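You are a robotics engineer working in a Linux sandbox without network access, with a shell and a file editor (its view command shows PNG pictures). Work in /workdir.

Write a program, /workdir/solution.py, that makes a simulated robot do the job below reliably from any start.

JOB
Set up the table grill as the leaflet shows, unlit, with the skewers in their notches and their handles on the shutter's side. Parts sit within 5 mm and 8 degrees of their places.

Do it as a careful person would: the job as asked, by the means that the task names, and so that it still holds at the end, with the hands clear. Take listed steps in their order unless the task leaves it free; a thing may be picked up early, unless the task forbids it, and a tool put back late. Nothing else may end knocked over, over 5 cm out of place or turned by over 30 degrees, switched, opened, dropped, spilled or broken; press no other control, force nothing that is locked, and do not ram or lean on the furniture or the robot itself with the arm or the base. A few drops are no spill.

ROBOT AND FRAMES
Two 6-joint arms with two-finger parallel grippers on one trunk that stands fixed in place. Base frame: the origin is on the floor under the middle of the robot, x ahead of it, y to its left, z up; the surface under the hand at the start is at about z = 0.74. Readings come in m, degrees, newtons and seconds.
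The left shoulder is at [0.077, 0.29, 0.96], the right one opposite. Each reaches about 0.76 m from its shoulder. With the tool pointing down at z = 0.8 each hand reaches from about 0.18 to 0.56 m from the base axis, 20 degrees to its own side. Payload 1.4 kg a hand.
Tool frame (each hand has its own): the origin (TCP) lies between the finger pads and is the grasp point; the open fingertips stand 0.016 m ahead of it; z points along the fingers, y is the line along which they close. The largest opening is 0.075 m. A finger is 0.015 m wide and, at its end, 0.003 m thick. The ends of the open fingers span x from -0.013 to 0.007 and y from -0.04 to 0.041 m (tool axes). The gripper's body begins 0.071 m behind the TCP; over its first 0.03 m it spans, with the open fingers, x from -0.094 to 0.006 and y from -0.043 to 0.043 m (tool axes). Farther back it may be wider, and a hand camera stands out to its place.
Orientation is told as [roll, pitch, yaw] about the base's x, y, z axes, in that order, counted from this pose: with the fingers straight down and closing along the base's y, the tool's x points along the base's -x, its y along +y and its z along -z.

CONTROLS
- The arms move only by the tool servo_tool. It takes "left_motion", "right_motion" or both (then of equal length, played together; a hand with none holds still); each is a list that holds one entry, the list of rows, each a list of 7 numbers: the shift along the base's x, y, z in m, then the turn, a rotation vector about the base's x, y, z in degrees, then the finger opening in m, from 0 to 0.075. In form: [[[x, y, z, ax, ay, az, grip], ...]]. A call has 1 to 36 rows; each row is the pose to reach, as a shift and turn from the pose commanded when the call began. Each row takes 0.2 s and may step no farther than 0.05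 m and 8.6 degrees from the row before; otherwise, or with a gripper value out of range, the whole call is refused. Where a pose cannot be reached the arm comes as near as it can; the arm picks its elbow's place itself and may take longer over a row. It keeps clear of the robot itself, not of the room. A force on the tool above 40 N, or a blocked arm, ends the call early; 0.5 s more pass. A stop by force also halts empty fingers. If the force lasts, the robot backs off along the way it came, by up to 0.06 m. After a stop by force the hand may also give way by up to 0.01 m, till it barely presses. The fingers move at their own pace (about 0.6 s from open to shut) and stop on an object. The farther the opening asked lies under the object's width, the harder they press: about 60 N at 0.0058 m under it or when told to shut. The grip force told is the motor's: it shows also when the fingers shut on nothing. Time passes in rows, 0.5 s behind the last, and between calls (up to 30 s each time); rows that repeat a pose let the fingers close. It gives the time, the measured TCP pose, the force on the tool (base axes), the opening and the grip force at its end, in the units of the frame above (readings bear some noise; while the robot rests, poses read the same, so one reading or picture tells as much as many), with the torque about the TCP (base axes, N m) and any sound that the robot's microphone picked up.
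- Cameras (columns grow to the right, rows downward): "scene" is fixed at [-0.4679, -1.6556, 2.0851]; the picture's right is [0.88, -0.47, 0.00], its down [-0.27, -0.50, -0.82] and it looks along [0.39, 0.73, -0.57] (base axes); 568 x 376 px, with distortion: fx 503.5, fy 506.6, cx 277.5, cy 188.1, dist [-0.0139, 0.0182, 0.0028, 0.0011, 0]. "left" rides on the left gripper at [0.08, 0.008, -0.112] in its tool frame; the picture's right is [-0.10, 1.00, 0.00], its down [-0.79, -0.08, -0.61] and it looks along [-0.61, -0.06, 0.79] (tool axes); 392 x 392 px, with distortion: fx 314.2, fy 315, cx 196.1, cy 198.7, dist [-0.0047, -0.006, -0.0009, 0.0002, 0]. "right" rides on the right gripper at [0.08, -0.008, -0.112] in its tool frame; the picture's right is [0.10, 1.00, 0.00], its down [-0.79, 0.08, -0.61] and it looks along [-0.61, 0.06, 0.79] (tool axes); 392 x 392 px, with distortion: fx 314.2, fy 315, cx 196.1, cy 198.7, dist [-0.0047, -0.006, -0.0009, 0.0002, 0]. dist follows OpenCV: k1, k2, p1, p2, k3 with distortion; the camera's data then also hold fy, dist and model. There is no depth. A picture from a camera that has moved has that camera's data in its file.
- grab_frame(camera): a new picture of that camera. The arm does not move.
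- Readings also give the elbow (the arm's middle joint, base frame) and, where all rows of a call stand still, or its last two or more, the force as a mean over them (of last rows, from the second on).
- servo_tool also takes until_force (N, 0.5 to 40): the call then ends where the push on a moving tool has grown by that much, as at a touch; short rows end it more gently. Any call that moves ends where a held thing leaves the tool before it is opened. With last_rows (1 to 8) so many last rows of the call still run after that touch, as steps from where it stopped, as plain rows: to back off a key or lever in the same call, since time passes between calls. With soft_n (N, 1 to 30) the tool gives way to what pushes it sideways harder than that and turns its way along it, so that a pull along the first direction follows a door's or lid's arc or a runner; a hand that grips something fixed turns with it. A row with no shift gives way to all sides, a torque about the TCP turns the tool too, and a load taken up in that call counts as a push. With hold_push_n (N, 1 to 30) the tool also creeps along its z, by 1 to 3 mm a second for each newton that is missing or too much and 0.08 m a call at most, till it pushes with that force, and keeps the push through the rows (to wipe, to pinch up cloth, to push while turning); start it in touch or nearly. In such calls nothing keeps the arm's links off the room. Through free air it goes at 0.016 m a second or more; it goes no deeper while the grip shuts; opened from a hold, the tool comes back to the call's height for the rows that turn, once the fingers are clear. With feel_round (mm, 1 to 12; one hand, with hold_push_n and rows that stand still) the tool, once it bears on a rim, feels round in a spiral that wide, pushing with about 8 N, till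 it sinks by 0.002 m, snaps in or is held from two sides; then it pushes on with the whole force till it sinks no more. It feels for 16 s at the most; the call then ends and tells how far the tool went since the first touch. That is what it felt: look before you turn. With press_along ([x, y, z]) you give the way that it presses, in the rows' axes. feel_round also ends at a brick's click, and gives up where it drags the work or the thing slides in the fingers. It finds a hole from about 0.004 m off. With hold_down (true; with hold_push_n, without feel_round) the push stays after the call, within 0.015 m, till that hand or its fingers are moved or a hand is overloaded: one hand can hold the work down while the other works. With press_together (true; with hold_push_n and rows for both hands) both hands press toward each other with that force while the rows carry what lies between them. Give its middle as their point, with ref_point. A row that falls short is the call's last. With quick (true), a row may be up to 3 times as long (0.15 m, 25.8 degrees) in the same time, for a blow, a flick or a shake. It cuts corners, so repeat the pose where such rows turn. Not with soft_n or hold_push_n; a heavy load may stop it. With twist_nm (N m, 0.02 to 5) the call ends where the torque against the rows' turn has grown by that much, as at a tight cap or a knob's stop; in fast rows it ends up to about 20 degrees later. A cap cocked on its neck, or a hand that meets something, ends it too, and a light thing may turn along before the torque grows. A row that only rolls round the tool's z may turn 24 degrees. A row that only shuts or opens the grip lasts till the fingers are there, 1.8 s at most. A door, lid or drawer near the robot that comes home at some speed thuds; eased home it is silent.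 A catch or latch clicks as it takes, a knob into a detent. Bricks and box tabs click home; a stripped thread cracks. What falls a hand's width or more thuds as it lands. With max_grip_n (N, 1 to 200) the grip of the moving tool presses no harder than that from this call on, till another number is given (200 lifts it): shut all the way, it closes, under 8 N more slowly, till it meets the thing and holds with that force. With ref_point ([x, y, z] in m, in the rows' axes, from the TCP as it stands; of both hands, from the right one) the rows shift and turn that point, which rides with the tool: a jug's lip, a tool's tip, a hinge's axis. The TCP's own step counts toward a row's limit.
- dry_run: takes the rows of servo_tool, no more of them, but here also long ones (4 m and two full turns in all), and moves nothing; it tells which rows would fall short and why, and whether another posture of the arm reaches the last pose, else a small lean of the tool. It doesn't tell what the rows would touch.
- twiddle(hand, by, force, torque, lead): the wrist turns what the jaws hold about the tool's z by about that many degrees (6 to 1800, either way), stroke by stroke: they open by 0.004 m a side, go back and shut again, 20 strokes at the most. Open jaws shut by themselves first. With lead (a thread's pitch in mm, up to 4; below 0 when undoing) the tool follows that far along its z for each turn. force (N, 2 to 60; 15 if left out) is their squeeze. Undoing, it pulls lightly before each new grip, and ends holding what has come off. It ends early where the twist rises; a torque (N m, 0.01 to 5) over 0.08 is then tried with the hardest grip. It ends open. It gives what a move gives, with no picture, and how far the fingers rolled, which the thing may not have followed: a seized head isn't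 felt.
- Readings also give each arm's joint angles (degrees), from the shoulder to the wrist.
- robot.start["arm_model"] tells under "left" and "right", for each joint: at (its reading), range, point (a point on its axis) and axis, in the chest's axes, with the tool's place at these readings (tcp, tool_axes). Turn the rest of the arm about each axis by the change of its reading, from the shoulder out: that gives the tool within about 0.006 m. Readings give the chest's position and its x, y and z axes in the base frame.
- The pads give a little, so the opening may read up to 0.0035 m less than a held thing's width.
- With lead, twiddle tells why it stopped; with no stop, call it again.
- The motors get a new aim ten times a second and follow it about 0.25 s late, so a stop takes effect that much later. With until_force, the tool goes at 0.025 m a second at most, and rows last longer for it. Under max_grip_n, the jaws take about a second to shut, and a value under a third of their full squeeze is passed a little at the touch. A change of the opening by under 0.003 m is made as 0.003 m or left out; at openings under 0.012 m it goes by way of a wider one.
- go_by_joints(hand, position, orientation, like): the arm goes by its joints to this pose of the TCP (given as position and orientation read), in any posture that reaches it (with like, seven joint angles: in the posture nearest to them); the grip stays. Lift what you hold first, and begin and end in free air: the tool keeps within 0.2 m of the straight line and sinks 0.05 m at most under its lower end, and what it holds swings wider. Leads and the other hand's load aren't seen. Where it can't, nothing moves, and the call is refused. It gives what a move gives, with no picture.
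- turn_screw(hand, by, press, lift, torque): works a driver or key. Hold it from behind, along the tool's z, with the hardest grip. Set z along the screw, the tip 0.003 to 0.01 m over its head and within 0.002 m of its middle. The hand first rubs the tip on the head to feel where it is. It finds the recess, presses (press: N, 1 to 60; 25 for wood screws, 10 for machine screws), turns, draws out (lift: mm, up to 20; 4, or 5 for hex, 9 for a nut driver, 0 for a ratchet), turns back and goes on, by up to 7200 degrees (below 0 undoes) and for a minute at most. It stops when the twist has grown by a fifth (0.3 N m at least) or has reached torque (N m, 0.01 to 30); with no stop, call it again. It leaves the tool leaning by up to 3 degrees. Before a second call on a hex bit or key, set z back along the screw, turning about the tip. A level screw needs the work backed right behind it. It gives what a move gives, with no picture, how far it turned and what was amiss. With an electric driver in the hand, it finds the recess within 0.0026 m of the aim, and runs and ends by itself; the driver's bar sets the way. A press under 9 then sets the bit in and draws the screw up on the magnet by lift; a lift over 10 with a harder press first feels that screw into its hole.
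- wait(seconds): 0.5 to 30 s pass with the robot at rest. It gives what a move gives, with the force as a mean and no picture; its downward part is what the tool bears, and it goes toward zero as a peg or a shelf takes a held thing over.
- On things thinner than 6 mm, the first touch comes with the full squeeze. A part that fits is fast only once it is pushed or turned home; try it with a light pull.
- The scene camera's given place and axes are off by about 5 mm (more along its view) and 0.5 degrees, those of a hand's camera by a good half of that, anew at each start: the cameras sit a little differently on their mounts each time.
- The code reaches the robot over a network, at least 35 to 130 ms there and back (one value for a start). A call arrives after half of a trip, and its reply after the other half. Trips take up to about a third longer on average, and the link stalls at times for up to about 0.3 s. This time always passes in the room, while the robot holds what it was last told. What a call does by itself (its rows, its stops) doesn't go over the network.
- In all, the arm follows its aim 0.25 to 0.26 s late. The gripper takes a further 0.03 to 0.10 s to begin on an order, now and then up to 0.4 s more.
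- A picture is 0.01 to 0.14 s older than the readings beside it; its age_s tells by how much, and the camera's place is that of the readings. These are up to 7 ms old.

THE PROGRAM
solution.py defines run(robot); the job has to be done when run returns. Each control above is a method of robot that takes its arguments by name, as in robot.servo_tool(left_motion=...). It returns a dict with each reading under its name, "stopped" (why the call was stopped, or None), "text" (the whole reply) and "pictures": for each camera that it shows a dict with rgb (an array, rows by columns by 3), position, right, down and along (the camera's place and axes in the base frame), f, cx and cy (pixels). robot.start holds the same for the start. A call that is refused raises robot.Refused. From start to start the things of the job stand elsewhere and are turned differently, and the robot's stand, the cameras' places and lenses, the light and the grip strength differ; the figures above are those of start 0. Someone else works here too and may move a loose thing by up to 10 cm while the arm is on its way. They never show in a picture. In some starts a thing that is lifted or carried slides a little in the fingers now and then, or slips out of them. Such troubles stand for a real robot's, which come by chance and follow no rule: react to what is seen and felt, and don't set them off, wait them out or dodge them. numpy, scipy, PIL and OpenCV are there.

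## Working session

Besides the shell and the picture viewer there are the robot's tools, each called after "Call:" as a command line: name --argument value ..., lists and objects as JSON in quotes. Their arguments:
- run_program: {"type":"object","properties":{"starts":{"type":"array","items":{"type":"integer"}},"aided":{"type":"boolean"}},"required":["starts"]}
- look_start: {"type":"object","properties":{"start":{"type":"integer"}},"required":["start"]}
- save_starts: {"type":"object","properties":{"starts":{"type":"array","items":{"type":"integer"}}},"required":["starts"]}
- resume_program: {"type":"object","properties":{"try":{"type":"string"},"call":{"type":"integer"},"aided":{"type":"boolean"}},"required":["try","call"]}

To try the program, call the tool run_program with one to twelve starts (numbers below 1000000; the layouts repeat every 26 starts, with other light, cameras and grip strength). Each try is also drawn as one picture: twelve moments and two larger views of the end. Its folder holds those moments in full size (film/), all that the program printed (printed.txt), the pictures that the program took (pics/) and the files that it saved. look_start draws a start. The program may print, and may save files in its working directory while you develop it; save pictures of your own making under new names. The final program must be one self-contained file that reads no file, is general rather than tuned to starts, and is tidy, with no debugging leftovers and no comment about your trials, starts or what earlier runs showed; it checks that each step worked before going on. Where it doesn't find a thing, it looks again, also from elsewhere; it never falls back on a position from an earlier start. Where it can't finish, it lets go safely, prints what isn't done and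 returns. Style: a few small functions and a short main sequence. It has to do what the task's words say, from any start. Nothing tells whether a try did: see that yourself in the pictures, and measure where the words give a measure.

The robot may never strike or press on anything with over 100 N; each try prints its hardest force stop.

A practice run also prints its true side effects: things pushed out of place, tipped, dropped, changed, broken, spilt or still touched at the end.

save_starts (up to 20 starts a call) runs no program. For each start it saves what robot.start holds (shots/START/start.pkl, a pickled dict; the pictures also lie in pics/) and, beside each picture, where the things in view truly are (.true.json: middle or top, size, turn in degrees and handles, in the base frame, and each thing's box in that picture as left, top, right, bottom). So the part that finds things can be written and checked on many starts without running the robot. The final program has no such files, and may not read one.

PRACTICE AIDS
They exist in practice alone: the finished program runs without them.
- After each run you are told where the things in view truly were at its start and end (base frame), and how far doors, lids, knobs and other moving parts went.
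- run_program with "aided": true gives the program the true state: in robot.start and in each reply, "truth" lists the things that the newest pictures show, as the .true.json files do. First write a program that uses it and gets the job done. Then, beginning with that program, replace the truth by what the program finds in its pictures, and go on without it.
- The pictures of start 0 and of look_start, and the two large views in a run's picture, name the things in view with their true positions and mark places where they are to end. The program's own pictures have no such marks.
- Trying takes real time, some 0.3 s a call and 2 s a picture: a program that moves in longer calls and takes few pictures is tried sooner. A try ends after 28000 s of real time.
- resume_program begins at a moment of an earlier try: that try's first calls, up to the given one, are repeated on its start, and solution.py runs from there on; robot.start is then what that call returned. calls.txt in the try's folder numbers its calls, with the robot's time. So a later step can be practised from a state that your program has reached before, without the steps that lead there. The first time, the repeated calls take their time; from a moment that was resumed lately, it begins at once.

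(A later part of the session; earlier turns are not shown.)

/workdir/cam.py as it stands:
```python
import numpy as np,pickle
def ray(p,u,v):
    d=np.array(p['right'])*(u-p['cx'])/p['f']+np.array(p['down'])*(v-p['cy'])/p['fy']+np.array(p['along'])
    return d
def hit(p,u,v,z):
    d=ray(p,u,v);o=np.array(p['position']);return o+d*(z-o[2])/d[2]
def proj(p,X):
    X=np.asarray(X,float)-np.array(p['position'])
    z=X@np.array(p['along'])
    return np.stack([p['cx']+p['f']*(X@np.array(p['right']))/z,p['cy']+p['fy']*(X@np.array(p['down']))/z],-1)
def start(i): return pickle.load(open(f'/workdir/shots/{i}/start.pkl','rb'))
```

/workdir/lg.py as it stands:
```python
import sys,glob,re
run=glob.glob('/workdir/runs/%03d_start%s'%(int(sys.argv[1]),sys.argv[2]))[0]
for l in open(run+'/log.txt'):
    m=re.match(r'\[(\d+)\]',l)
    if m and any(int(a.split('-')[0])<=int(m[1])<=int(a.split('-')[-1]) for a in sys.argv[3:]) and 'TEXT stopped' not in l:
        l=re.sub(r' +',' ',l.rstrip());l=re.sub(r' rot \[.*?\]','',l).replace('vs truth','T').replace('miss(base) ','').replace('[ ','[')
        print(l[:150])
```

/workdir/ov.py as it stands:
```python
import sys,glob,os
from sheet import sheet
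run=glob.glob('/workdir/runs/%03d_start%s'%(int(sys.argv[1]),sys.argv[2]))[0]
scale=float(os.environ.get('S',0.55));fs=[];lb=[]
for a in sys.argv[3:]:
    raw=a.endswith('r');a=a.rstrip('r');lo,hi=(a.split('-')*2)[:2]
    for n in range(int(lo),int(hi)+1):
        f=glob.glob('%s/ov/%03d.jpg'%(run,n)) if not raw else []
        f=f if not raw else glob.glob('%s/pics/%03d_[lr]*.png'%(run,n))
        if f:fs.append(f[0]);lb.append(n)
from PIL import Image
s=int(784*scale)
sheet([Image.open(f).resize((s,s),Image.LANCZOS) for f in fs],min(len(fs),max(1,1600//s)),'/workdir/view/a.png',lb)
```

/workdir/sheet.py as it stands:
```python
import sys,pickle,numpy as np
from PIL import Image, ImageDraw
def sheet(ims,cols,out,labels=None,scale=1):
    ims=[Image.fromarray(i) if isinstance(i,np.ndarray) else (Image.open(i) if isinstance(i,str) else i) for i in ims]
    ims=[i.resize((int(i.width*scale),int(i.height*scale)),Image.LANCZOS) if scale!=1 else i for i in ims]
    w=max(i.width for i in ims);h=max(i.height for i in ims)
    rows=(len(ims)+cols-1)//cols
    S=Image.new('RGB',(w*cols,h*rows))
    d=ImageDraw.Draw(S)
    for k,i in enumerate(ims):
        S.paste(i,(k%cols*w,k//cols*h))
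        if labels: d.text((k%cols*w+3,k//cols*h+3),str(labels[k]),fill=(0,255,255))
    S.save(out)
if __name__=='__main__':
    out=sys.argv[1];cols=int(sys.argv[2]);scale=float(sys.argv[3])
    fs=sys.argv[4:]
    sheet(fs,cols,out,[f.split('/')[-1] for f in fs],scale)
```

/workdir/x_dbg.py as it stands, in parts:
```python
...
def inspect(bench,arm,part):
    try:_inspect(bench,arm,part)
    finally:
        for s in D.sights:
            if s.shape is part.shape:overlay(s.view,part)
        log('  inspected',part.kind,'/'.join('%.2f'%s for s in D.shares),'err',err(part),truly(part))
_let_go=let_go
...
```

View /workdir/view/a.png

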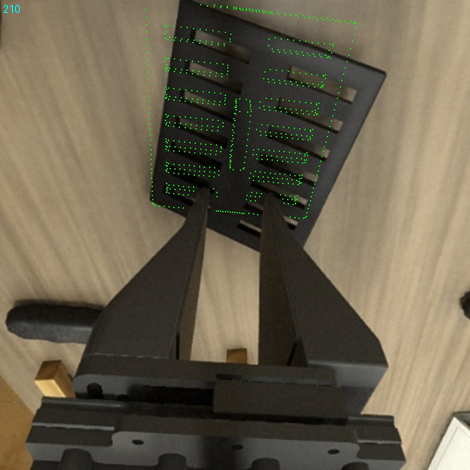

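```bash
cd /workdir; echo 51; python lg.py 19 51 56-62 | cut -c1-135; grep -hE "PLACED" runs/019_start3[36]/log.txt runs/019_start4[5-7]/log.txt | grep False | cut -c1-70 | tr '\n' ';'; echo; grep -hE "inspected (chicken|leek|rail)" runs/019_start*/log.txt | sed -E 's/ +/ /g;s/\[ /[/g;s/tilt 0 TRUE/T/;s/inspected //' | cut -c1-90
```

```text
51
[56] go l [-49. 42.4 72.1 67.7 -14.5 45.5] miss [-0.1 0.1 -0.3 0.1 -0. -0.4] 0.1s
[57] loc l grill 0.88*/0.90 404 moved (0.7 -0.8 -0.6|-0.2 -0.0 -0.1) T [-1.5 1.3 -0. ]
[57] inspect shutter 0.95 (-1.6 3.4 3.3|4.5 1.6 0.1)
[58] go l [-48.7 25.4 99.1 45.5 -9.3 2.5] miss [-0.1 0. 0.3 0. -0. 0.6] 0.1s
[59] loc l grill 0.80*/0.81 420 moved (-1.3 0.5 0.9|0.1 0.0 0.2) T [-1.5 1.2 -0. ]
[59] inspect shutter 0.77 (-0.2 0.1 0.6|0.1 0.1 0.1)
[59] inspected shutter 0.77/0.82/0.83 err [-0.5 -0.9 0.7] tilt 0 TRUE [1. 1.7 -0.1] yaw 0 tilt 0
[59] PLACED shutter (0.0 1.1 0.6|0.1 0.1 0.0) True
[59] CHECKPOINT 14 cpu 20 wall 150
[59] cheapest inf 0.4s
[59] cheapest 2.9 0.0s
[59] cheapest 7.0 0.0s
[60] grip 50.0 -> 49.8
[61] go l [-0.7 58.8 65.5 15. 24.5 37.2] miss [-0.2 -0.4 0.5 -0.2 -0.2 -0.5] 4.5s
[62] loc l pan 0.16/0.32* 555 moved (0.0 -0.0 0.0|-0.0 -0.0 -0.0) T [-425.3 184.3 -0. ] tilt 0
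[62] FAILED the pan is not where it was
[241] PLACED charcoal (-0.3 0.1 -0.1|0.0 0.0 -0.0) False;[425] PLACED chicken (4.0 0.3 -0.2|-0.0 0.1 0.2) False;[462] PLACED chicken (7.5 1.4 9.1|4.7 -9.8 1.0) False;[489] PLACED chicken (-3.5 0.6 9.5|1.4 10.6 -0.4) False;[335] PLACED charcoal (0.0 -0.0 0.0|-0.0 -0.0 -0.0) False;[451] PLACED chicken (-3.8 0.3 11.6|1.5 9.2 0.2) False;
[323] rail 0.85/0.87 err [2.6 -0.9 -0.4] T [-1. 0.6 0.4] yaw 0 tilt 0
[348] rail 0.94 err [-0.1 -1.1 -0.4] T [-0. 0.6 0.4] yaw 0 tilt 0
[391] chicken 0.77/0.80/0.77 err [0.2 -0.4 0.5] T [-1. -2.4 -0.1] yaw 0 tilt 0
[414] leek 0.82/0.82/0.79 err [-0.1 -0.6 0.1] T [-0. 1.6 -0.1] yaw 0 tilt 0
[447] chicken 0.81/0.86/0.84 err [0.4 -0.5 0.4] T [-0. -0.4 -0.1] yaw 0 tilt 0
[470] leek 0.78/0.79/0.79 err [0.2 0.2 1.4] T [-1. 1.6 -0.1] yaw 0 tilt 0
[493] chicken 0.77/0.81/0.82 err [0.3 -0.5 0.6] T [0. 0.6 -0.1] yaw 0 tilt 0
[282] rail 0.84/0.84 err [-1. -0.4 -0.3] T [1. 0.5 0.4] yaw 0 tilt 0
[306] rail 0.86/0.90 err [0.1 -0.9 -0.2] T [-1. 1.5 0.4] yaw 0 tilt 0
[329] chicken 0.80/0.80/0.82 err [-0.2 -0.4 0.6] T [-0. 0.5 -0.1] yaw 0 tilt 0
[352] leek 0.81/0.81/0.81 err [-0.9 -0.5 -0.4] T [0. 0.5 -0.1] yaw 0 tilt 0
[375] chicken 0.81/0.81/0.82 err [0.7 -0.2 0.7] T [0. -0.5 -0.1] yaw 0 tilt 0
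[398] leek 0.82/0.86/0.81 err [-0.2 -0.6 0. ] T [0. 1.5 -0.1] yaw 0 tilt 0
[425] chicken 0.80/0.80/0.81 err [-0.3 -0.4 -0.1] T [0. 4.5 -0.1] yaw 0 tilt 0
[462] chicken 0.59/0.75/0.81 err [-0.4 -0.6 0.1] tilt 11 TRUE [0. 6.5 5.9] yaw 0 tilt 11
[489] chicken 0.50/0.77/0.79 err [-0.4 -0.8 0.5] tilt 11 TRUE [0. -0.5 11.9] yaw 0 tilt 11
[512] chicken 0.83/0.83/0.81 err [-0.9 -0.2 0.2] T [1. 1.5 -0.1] yaw 0 tilt 0
[354] rail 0.70/0.72/0.68 err [-0.7 0.6 -1.2] T [3. -0.5 0.4] yaw 0 tilt 0
[382] rail 0.87/0.88 err [1.1 -0.2 0.4] T [3. 0.5 0.4] yaw 0 tilt 0
[421] rail 0.86/0.90 err [0.8 0. -0.2] T [2. 0.5 0.4] yaw 0 tilt 0
[446] chicken 0.71/0.71/0.71 err [0.4 0.4 0.1] T [2. -1.5 -0.1] yaw -2 tilt 0
[469] leek 0.80/0.83/0.80 err [-0.2 0.8 -0.1] T [2. 0.5 -0.1] yaw 0 tilt 0
[502] chicken 0.75/0.77/0.79 err [0.5 0.9 1. ] T [2. -2.5 -0.1] yaw 0 tilt 0
[280] rail 0.77/0.82/0.79 err [-0.7 -0.7 -0.1] T [2. 0.5 0.4] yaw 0 tilt 0
[305] rail 0.81/0.85/0.87 err [0.4 -0.6 -0.3] T [2. 0.5 0.4] yaw 0 tilt 0
[328] chicken 0.79/0.79/0.80 err [-1.8 -0.2 0.2] T [1. -2.5 -0.1] yaw -1 tilt 0
[351] leek 0.81/0.82/0.83 err [-0.8 1.1 -0.1] T [2. 1.5 -0.1] yaw 0 tilt 0
[374] chicken 0.79/0.80/0.80 err [-0.4 -0.1 1. ] T [1. -0.5 -0.1] yaw -2 tilt 0
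[399] rail 0.78/0.80/0.80 err [-1. 1.2 -0.1] T [0. -0.5 0.4] yaw 0 tilt 0
[424] rail 0.85/0.88 err [0. -0.1 -0.3] T [3. 0.5 0.4] yaw 0 tilt 0
[451] chicken 0.48/0.71/0.71 err [-0.2 0.5 2.2] tilt 11 TRUE [0. -2.5 11.9] yaw 0 tilt 11
[484] chicken 0.80/0.79/0.76 err [0.3 0.3 0.2] T [2. 1.5 -0.1] yaw 2 tilt 0
[507] leek 0.76/0.83/0.77 err [-0.2 -0.4 0.1] T [2. 1.5 -0.1] yaw 1 tilt 0
[562] chicken 0.70/0.71/0.71 err [-0.6 0.5 -0.1] T [2. -0.5 -0.1] yaw 2 tilt 0
[585] leek 0.75/0.77/0.77 err [-1.4 -0.1 0.8] T [2. 1.5 -0.1] yaw 1 tilt 0
[608] chicken 0.75/0.80/0.80 err [-0.7 0.8 0.7] T [3. -0.5 -0.1] yaw 2 tilt 0
```

```bash
cd /workdir; export OMP_NUM_THREADS=1; (echo 33 36 43 45 47 | tr ' ' '\n' | xargs -P2 -I{} python rpl.py 19 {} chicken leek > /tmp/rpl.out 2>&1 &) ; python lg.py 19 51 1-36 | grep -E "loc . (pan|plat|hold)|things" | cut -c1-200; python lg.py 19 36 404-425 | grep -E "chicken|grip|release" | cut -c1-110; S=0.5 python ov.py 19 51 62; cp view/a.png view/b.png;  S=0.5 python ov.py 19 36 404-420
```

```text
[32] things Counter({'charcoal': 4, 'chicken': 3, 'grate': 2, 'rail': 2, 'leek': 2, 'leaflet': 1, 'platter': 1, 'pan': 1, 'holder': 1, 'shutter': 1}) 
[36] loc l holder 0.87*/0.88 126 moved (1.1 2.7 1.0|0.1 0.1 1.1) T [0.1 -0.3 0.2] tilt 0
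[406] grip 0.0 -> 25.5
[409] loc l chicken 0.83*/0.82/0.84 128 moved (-0.3 -0.1 2.1|-1.9 0.3 0.2) T [-0.9 -1.3 1.7] tilt 18
[409] release (-0.0 -0.0 1.0|0.0 -0.0 0.0) opening 37
[412] loc l chicken 0.91*/0.91 127 moved (-0.1 -0.2 0.1|-1.1 0.0 -0.0) T [-1.3 -2.2 1.5] tilt 1
[416] loc l chicken 0.93 111 moved (-0.2 -0.1 0.4|-0.3 0.1 0.0) T [1. -3.1 0.8] tilt 2
[416] bottom chicken [0.3 1.7 0. ] top 0.5
[416] before release TRUE [0. 4.5 -0.1] yaw 0 tilt 2
[417] grip 37.0 -> 36.5
[419] grip 75.0 -> 74.5
[421] inspect chicken 0.83 (4.2 0.3 0.1|-1.7 0.1 0.2)
[423] inspect chicken 0.81 (4.1 0.6 -0.0|0.5 0.1 0.3)
[425] inspect chicken 0.80 (4.0 0.3 -0.2|-0.0 0.1 0.2)
[425] inspected chicken 0.80/0.80/0.81 err [-0.3 -0.4 -0.1] tilt 0 TRUE [0. 4.5 -0.1] yaw 0 tilt 0
[425] PLACED chicken (4.0 0.3 -0.2|-0.0 0.1 0.2) False
```

View /workdir/view/a.png

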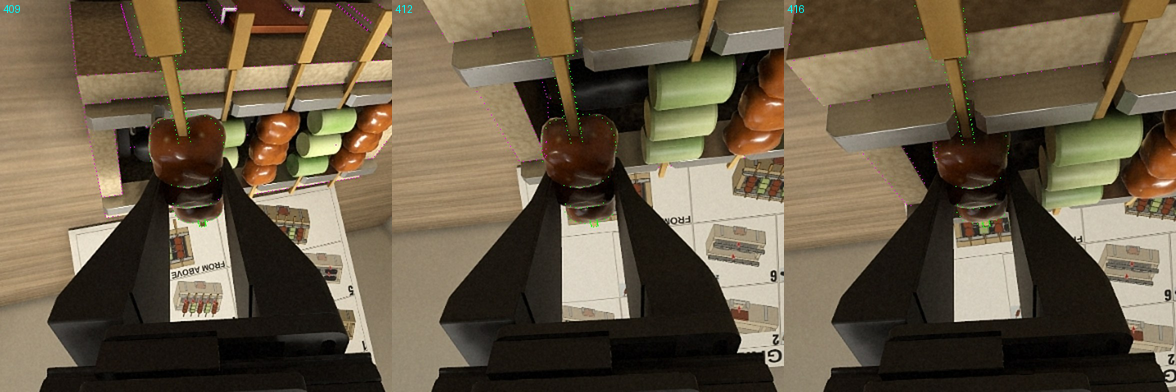

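```bash
cd /workdir; python lg.py 19 36 426-486 | grep -E "loc . (chicken|grill)|grip 0|release|bottom" | cut -c1-112 | sed 's/\] tilt/] t/'; python lg.py 19 47 425-446 | grep -E "loc . (chicken|grill)|grip 0|release|bottom" | cut -c1-112
```

```text
[428] loc l grill 0.93 124 moved (0.2 -0.2 0.1|0.0 -0.0 0.0) T [-2.4 3.3 -0. ]
[428] loc l chicken 0.83*/0.84/0.84 159 moved (0.3 -0.0 0.1|-0.2 0.2 -0.1) T [-0.3 -0.2 -0. ] t 0
[430] loc l grill 0.89 114 moved (-1.1 0.3 0.0|0.0 0.0 0.1) T [-2.4 3.3 -0. ]
[430] loc l chicken 0.83/0.92*/0.91 175 moved (-6.1 0.5 7.0|-2.9 0.6 0.3) T [-0.9 -6.1 7. ] t 0
[433] grip 0.0 -> 25.8
[436] loc l chicken 0.85*/0.87 133 moved (0.2 0.2 0.4|-2.1 0.5 -0.0) T [-0.3 -4.7 8. ] t 10
[436] loc l grill 0.91*/0.91 469 moved (-0.8 0.7 0.4|0.2 0.1 0.1) T [-2.4 3.3 -0. ]
[436] release (0.0 -0.0 1.0|0.0 0.0 0.0) opening 37
[439] loc l chicken 0.96 134 moved (-0.2 0.0 0.1|-0.3 0.2 -0.1) T [0.9 -6.5 6.7] t 6
[439] loc l grill 0.96 105 moved (0.6 -0.3 -0.1|-0.0 0.0 -0.1) T [-2.4 3.3 -0. ]
[443] loc l chicken 0.72/0.82*/0.87 114 moved (-2.8 -0.2 0.1|-0.2 6.8 0.1) T [0.1 -7.2 -3.4] t 11
[443] loc l grill 0.95 99 moved (0.4 -0.3 0.3|0.1 0.0 -0.0) T [-2.4 3.3 -0. ]
[443] bottom chicken [-0.4 -2.3 1.3] top 11.3
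[446] loc l chicken 0.72*/0.73/0.71 133 moved (0.2 0.1 0.1|0.2 -0.1 0.0) T [-3.1 -5.4 -1.8] t 7
[446] loc l grill 0.91*/0.91 384 moved (-1.0 0.9 -0.1|0.1 0.0 0.1) T [-2.4 3.3 -0. ]
[446] release (-0.0 0.0 1.0|-0.0 0.0 0.0) opening 37
[449] loc l chicken 0.78*/0.80/0.83 133 moved (-0.1 -0.2 0.1|-0.4 0.1 -0.1) T [0.1 -6.7 -3.2] t 18
[449] loc l grill 0.93 107 moved (0.8 -0.4 -0.1|-0.0 0.0 -0.1) T [-2.4 3.3 -0. ]
[453] loc l chicken 0.77*/0.81/0.88 125 moved (0.1 -0.1 -0.1|-0.0 -0.1 0.0) T [-1.7 -5.5 -6.2] t 11
[453] loc l grill 0.94 87 moved (-0.3 0.2 0.2|0.1 0.0 0.0) T [-2.4 3.3 -0. ]
[453] bottom chicken [-0.4 0.9 -0.4] top -0.3
[453] before release TRUE [1. 6.5 6.9] yaw 0 tilt 11
[458] loc l grill 0.83 130 moved (1.6 -0.9 0.5|-0.1 -0.2 -0.2) T [-2.5 3.3 -0. ]
[460] loc l grill 0.95 253 moved (-1.0 1.6 -0.1|0.2 0.1 0.2) T [-2.4 3.3 -0. ]
[462] loc l grill 0.90*/0.92 295 moved (1.9 -0.7 0.4|-0.1 -0.2 -0.1) T [-2.4 3.3 -0. ]
[465] loc l grill 0.98 123 moved (-1.1 0.6 0.7|0.1 0.1 0.1) T [-2.4 3.3 -0. ]
[465] loc l chicken 0.88*/0.92 165 moved (0.6 -0.6 0.4|-0.7 0.2 -0.3) T [-0.1 -0.1 0.5] t 11
[467] loc l grill 0.96 110 moved (-0.8 0.3 -0.4|-0.0 -0.0 0.0) T [-2.4 3.3 -0. ]
[467] loc l chicken 0.90*/0.90 158 moved (0.2 0.1 0.3|-0.7 0.2 -0.0) T [0. -0. 0.7] t 11
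[470] grip 0.0 -> 25.5
[473] loc l chicken 0.88*/0.82 136 moved (2.2 -0.3 1.6|-1.6 -1.7 0.1) T [-1. 2.6 -2.2] t 9
[473] loc l grill 0.88*/0.88 511 moved (-0.4 0.6 0.2|0.2 0.0 0.1) T [-2.4 3.3 -0. ]
[473] release (0.0 0.0 1.0|-0.0 -0.0 -0.0) opening 37
[476] loc l chicken 0.82*/0.86/0.89 137 moved (0.2 -0.1 0.2|-0.5 0.3 -0.1) T [0.8 2.6 -1.7] t 2
[476] loc l grill 0.87 109 moved (0.7 -0.0 -0.2|-0.0 -0.1 0.0) T [-2.4 3.3 -0. ]
[480] loc l chicken 0.74*/0.77/0.79 136 moved (-0.2 -0.3 0.4|-0.3 0.2 0.0) T [1. 0.6 -8. ] t 11
[480] loc l grill 0.93 102 moved (0.8 -0.6 -0.6|0.0 -0.0 -0.1) T [-2.4 3.3 -0. ]
[480] bottom chicken [0.3 1.1 3.6] top 4.2
[480] before release TRUE [0. -0.5 11.9] yaw 0 tilt 11
[485] loc l grill 0.77 134 moved (1.8 -1.0 -0.1|-0.2 -0.2 -0.2) T [-2.4 3.3 -0. ]
[427] loc l chicken 0.82*/0.80 170 moved (2.4 0.3 0.4|-0.1 -0.0 1.2) T [-4.7 1.5 1. ] tilt 0
[427] loc l chicken 0.75*/0.76 127 moved (-1.6 -2.6 0.2|-0.1 -0.0 -1.4) T [-2.8 2.5 0.9] tilt 0
[429] loc l chicken 0.79*/0.80 170 moved (0.2 0.1 0.1|-0.1 0.2 -0.2) T [-4.7 1.1 1. ] tilt 0
[432] grip 0.0 -> 25.7
[435] loc l chicken 0.81*/0.82/0.79 137 moved (-0.1 -0.2 0.6|-0.6 -0.4 0.1) T [-0.4 2.7 -2.3] tilt 2
[435] loc l grill 0.89*/0.88 223 moved (-0.2 -0.9 -0.2|-0.2 0.1 -0.0) T [-6.6 3.3 -0. ]
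[435] release (0.0 0.0 1.0|0.0 -0.0 0.0) opening 37
[438] loc l chicken 0.86*/0.84 136 moved (-0.1 -0.1 0.3|-0.6 0.1 0.0) T [-0.6 4.2 -0.7] tilt 1
[438] loc l grill 0.87 145 moved (-0.1 0.9 0.8|0.1 -0.0 0.1) T [-6.6 3.3 -0. ]
[442] loc l chicken 0.73*/0.79/0.83 134 moved (-0.3 -0.1 -0.1|0.3 0.0 0.1) T [0.6 1.9 -8.2] tilt 11
[442] loc l grill 0.90 133 moved (0.0 -0.9 -1.2|-0.2 0.1 -0.1) T [-6.6 3.3 -0. ]
[442] bottom chicken [0.5 0.1 3.6] top 3.9
[442] before release TRUE [0. -2.5 11.9] yaw 0 tilt 11
```

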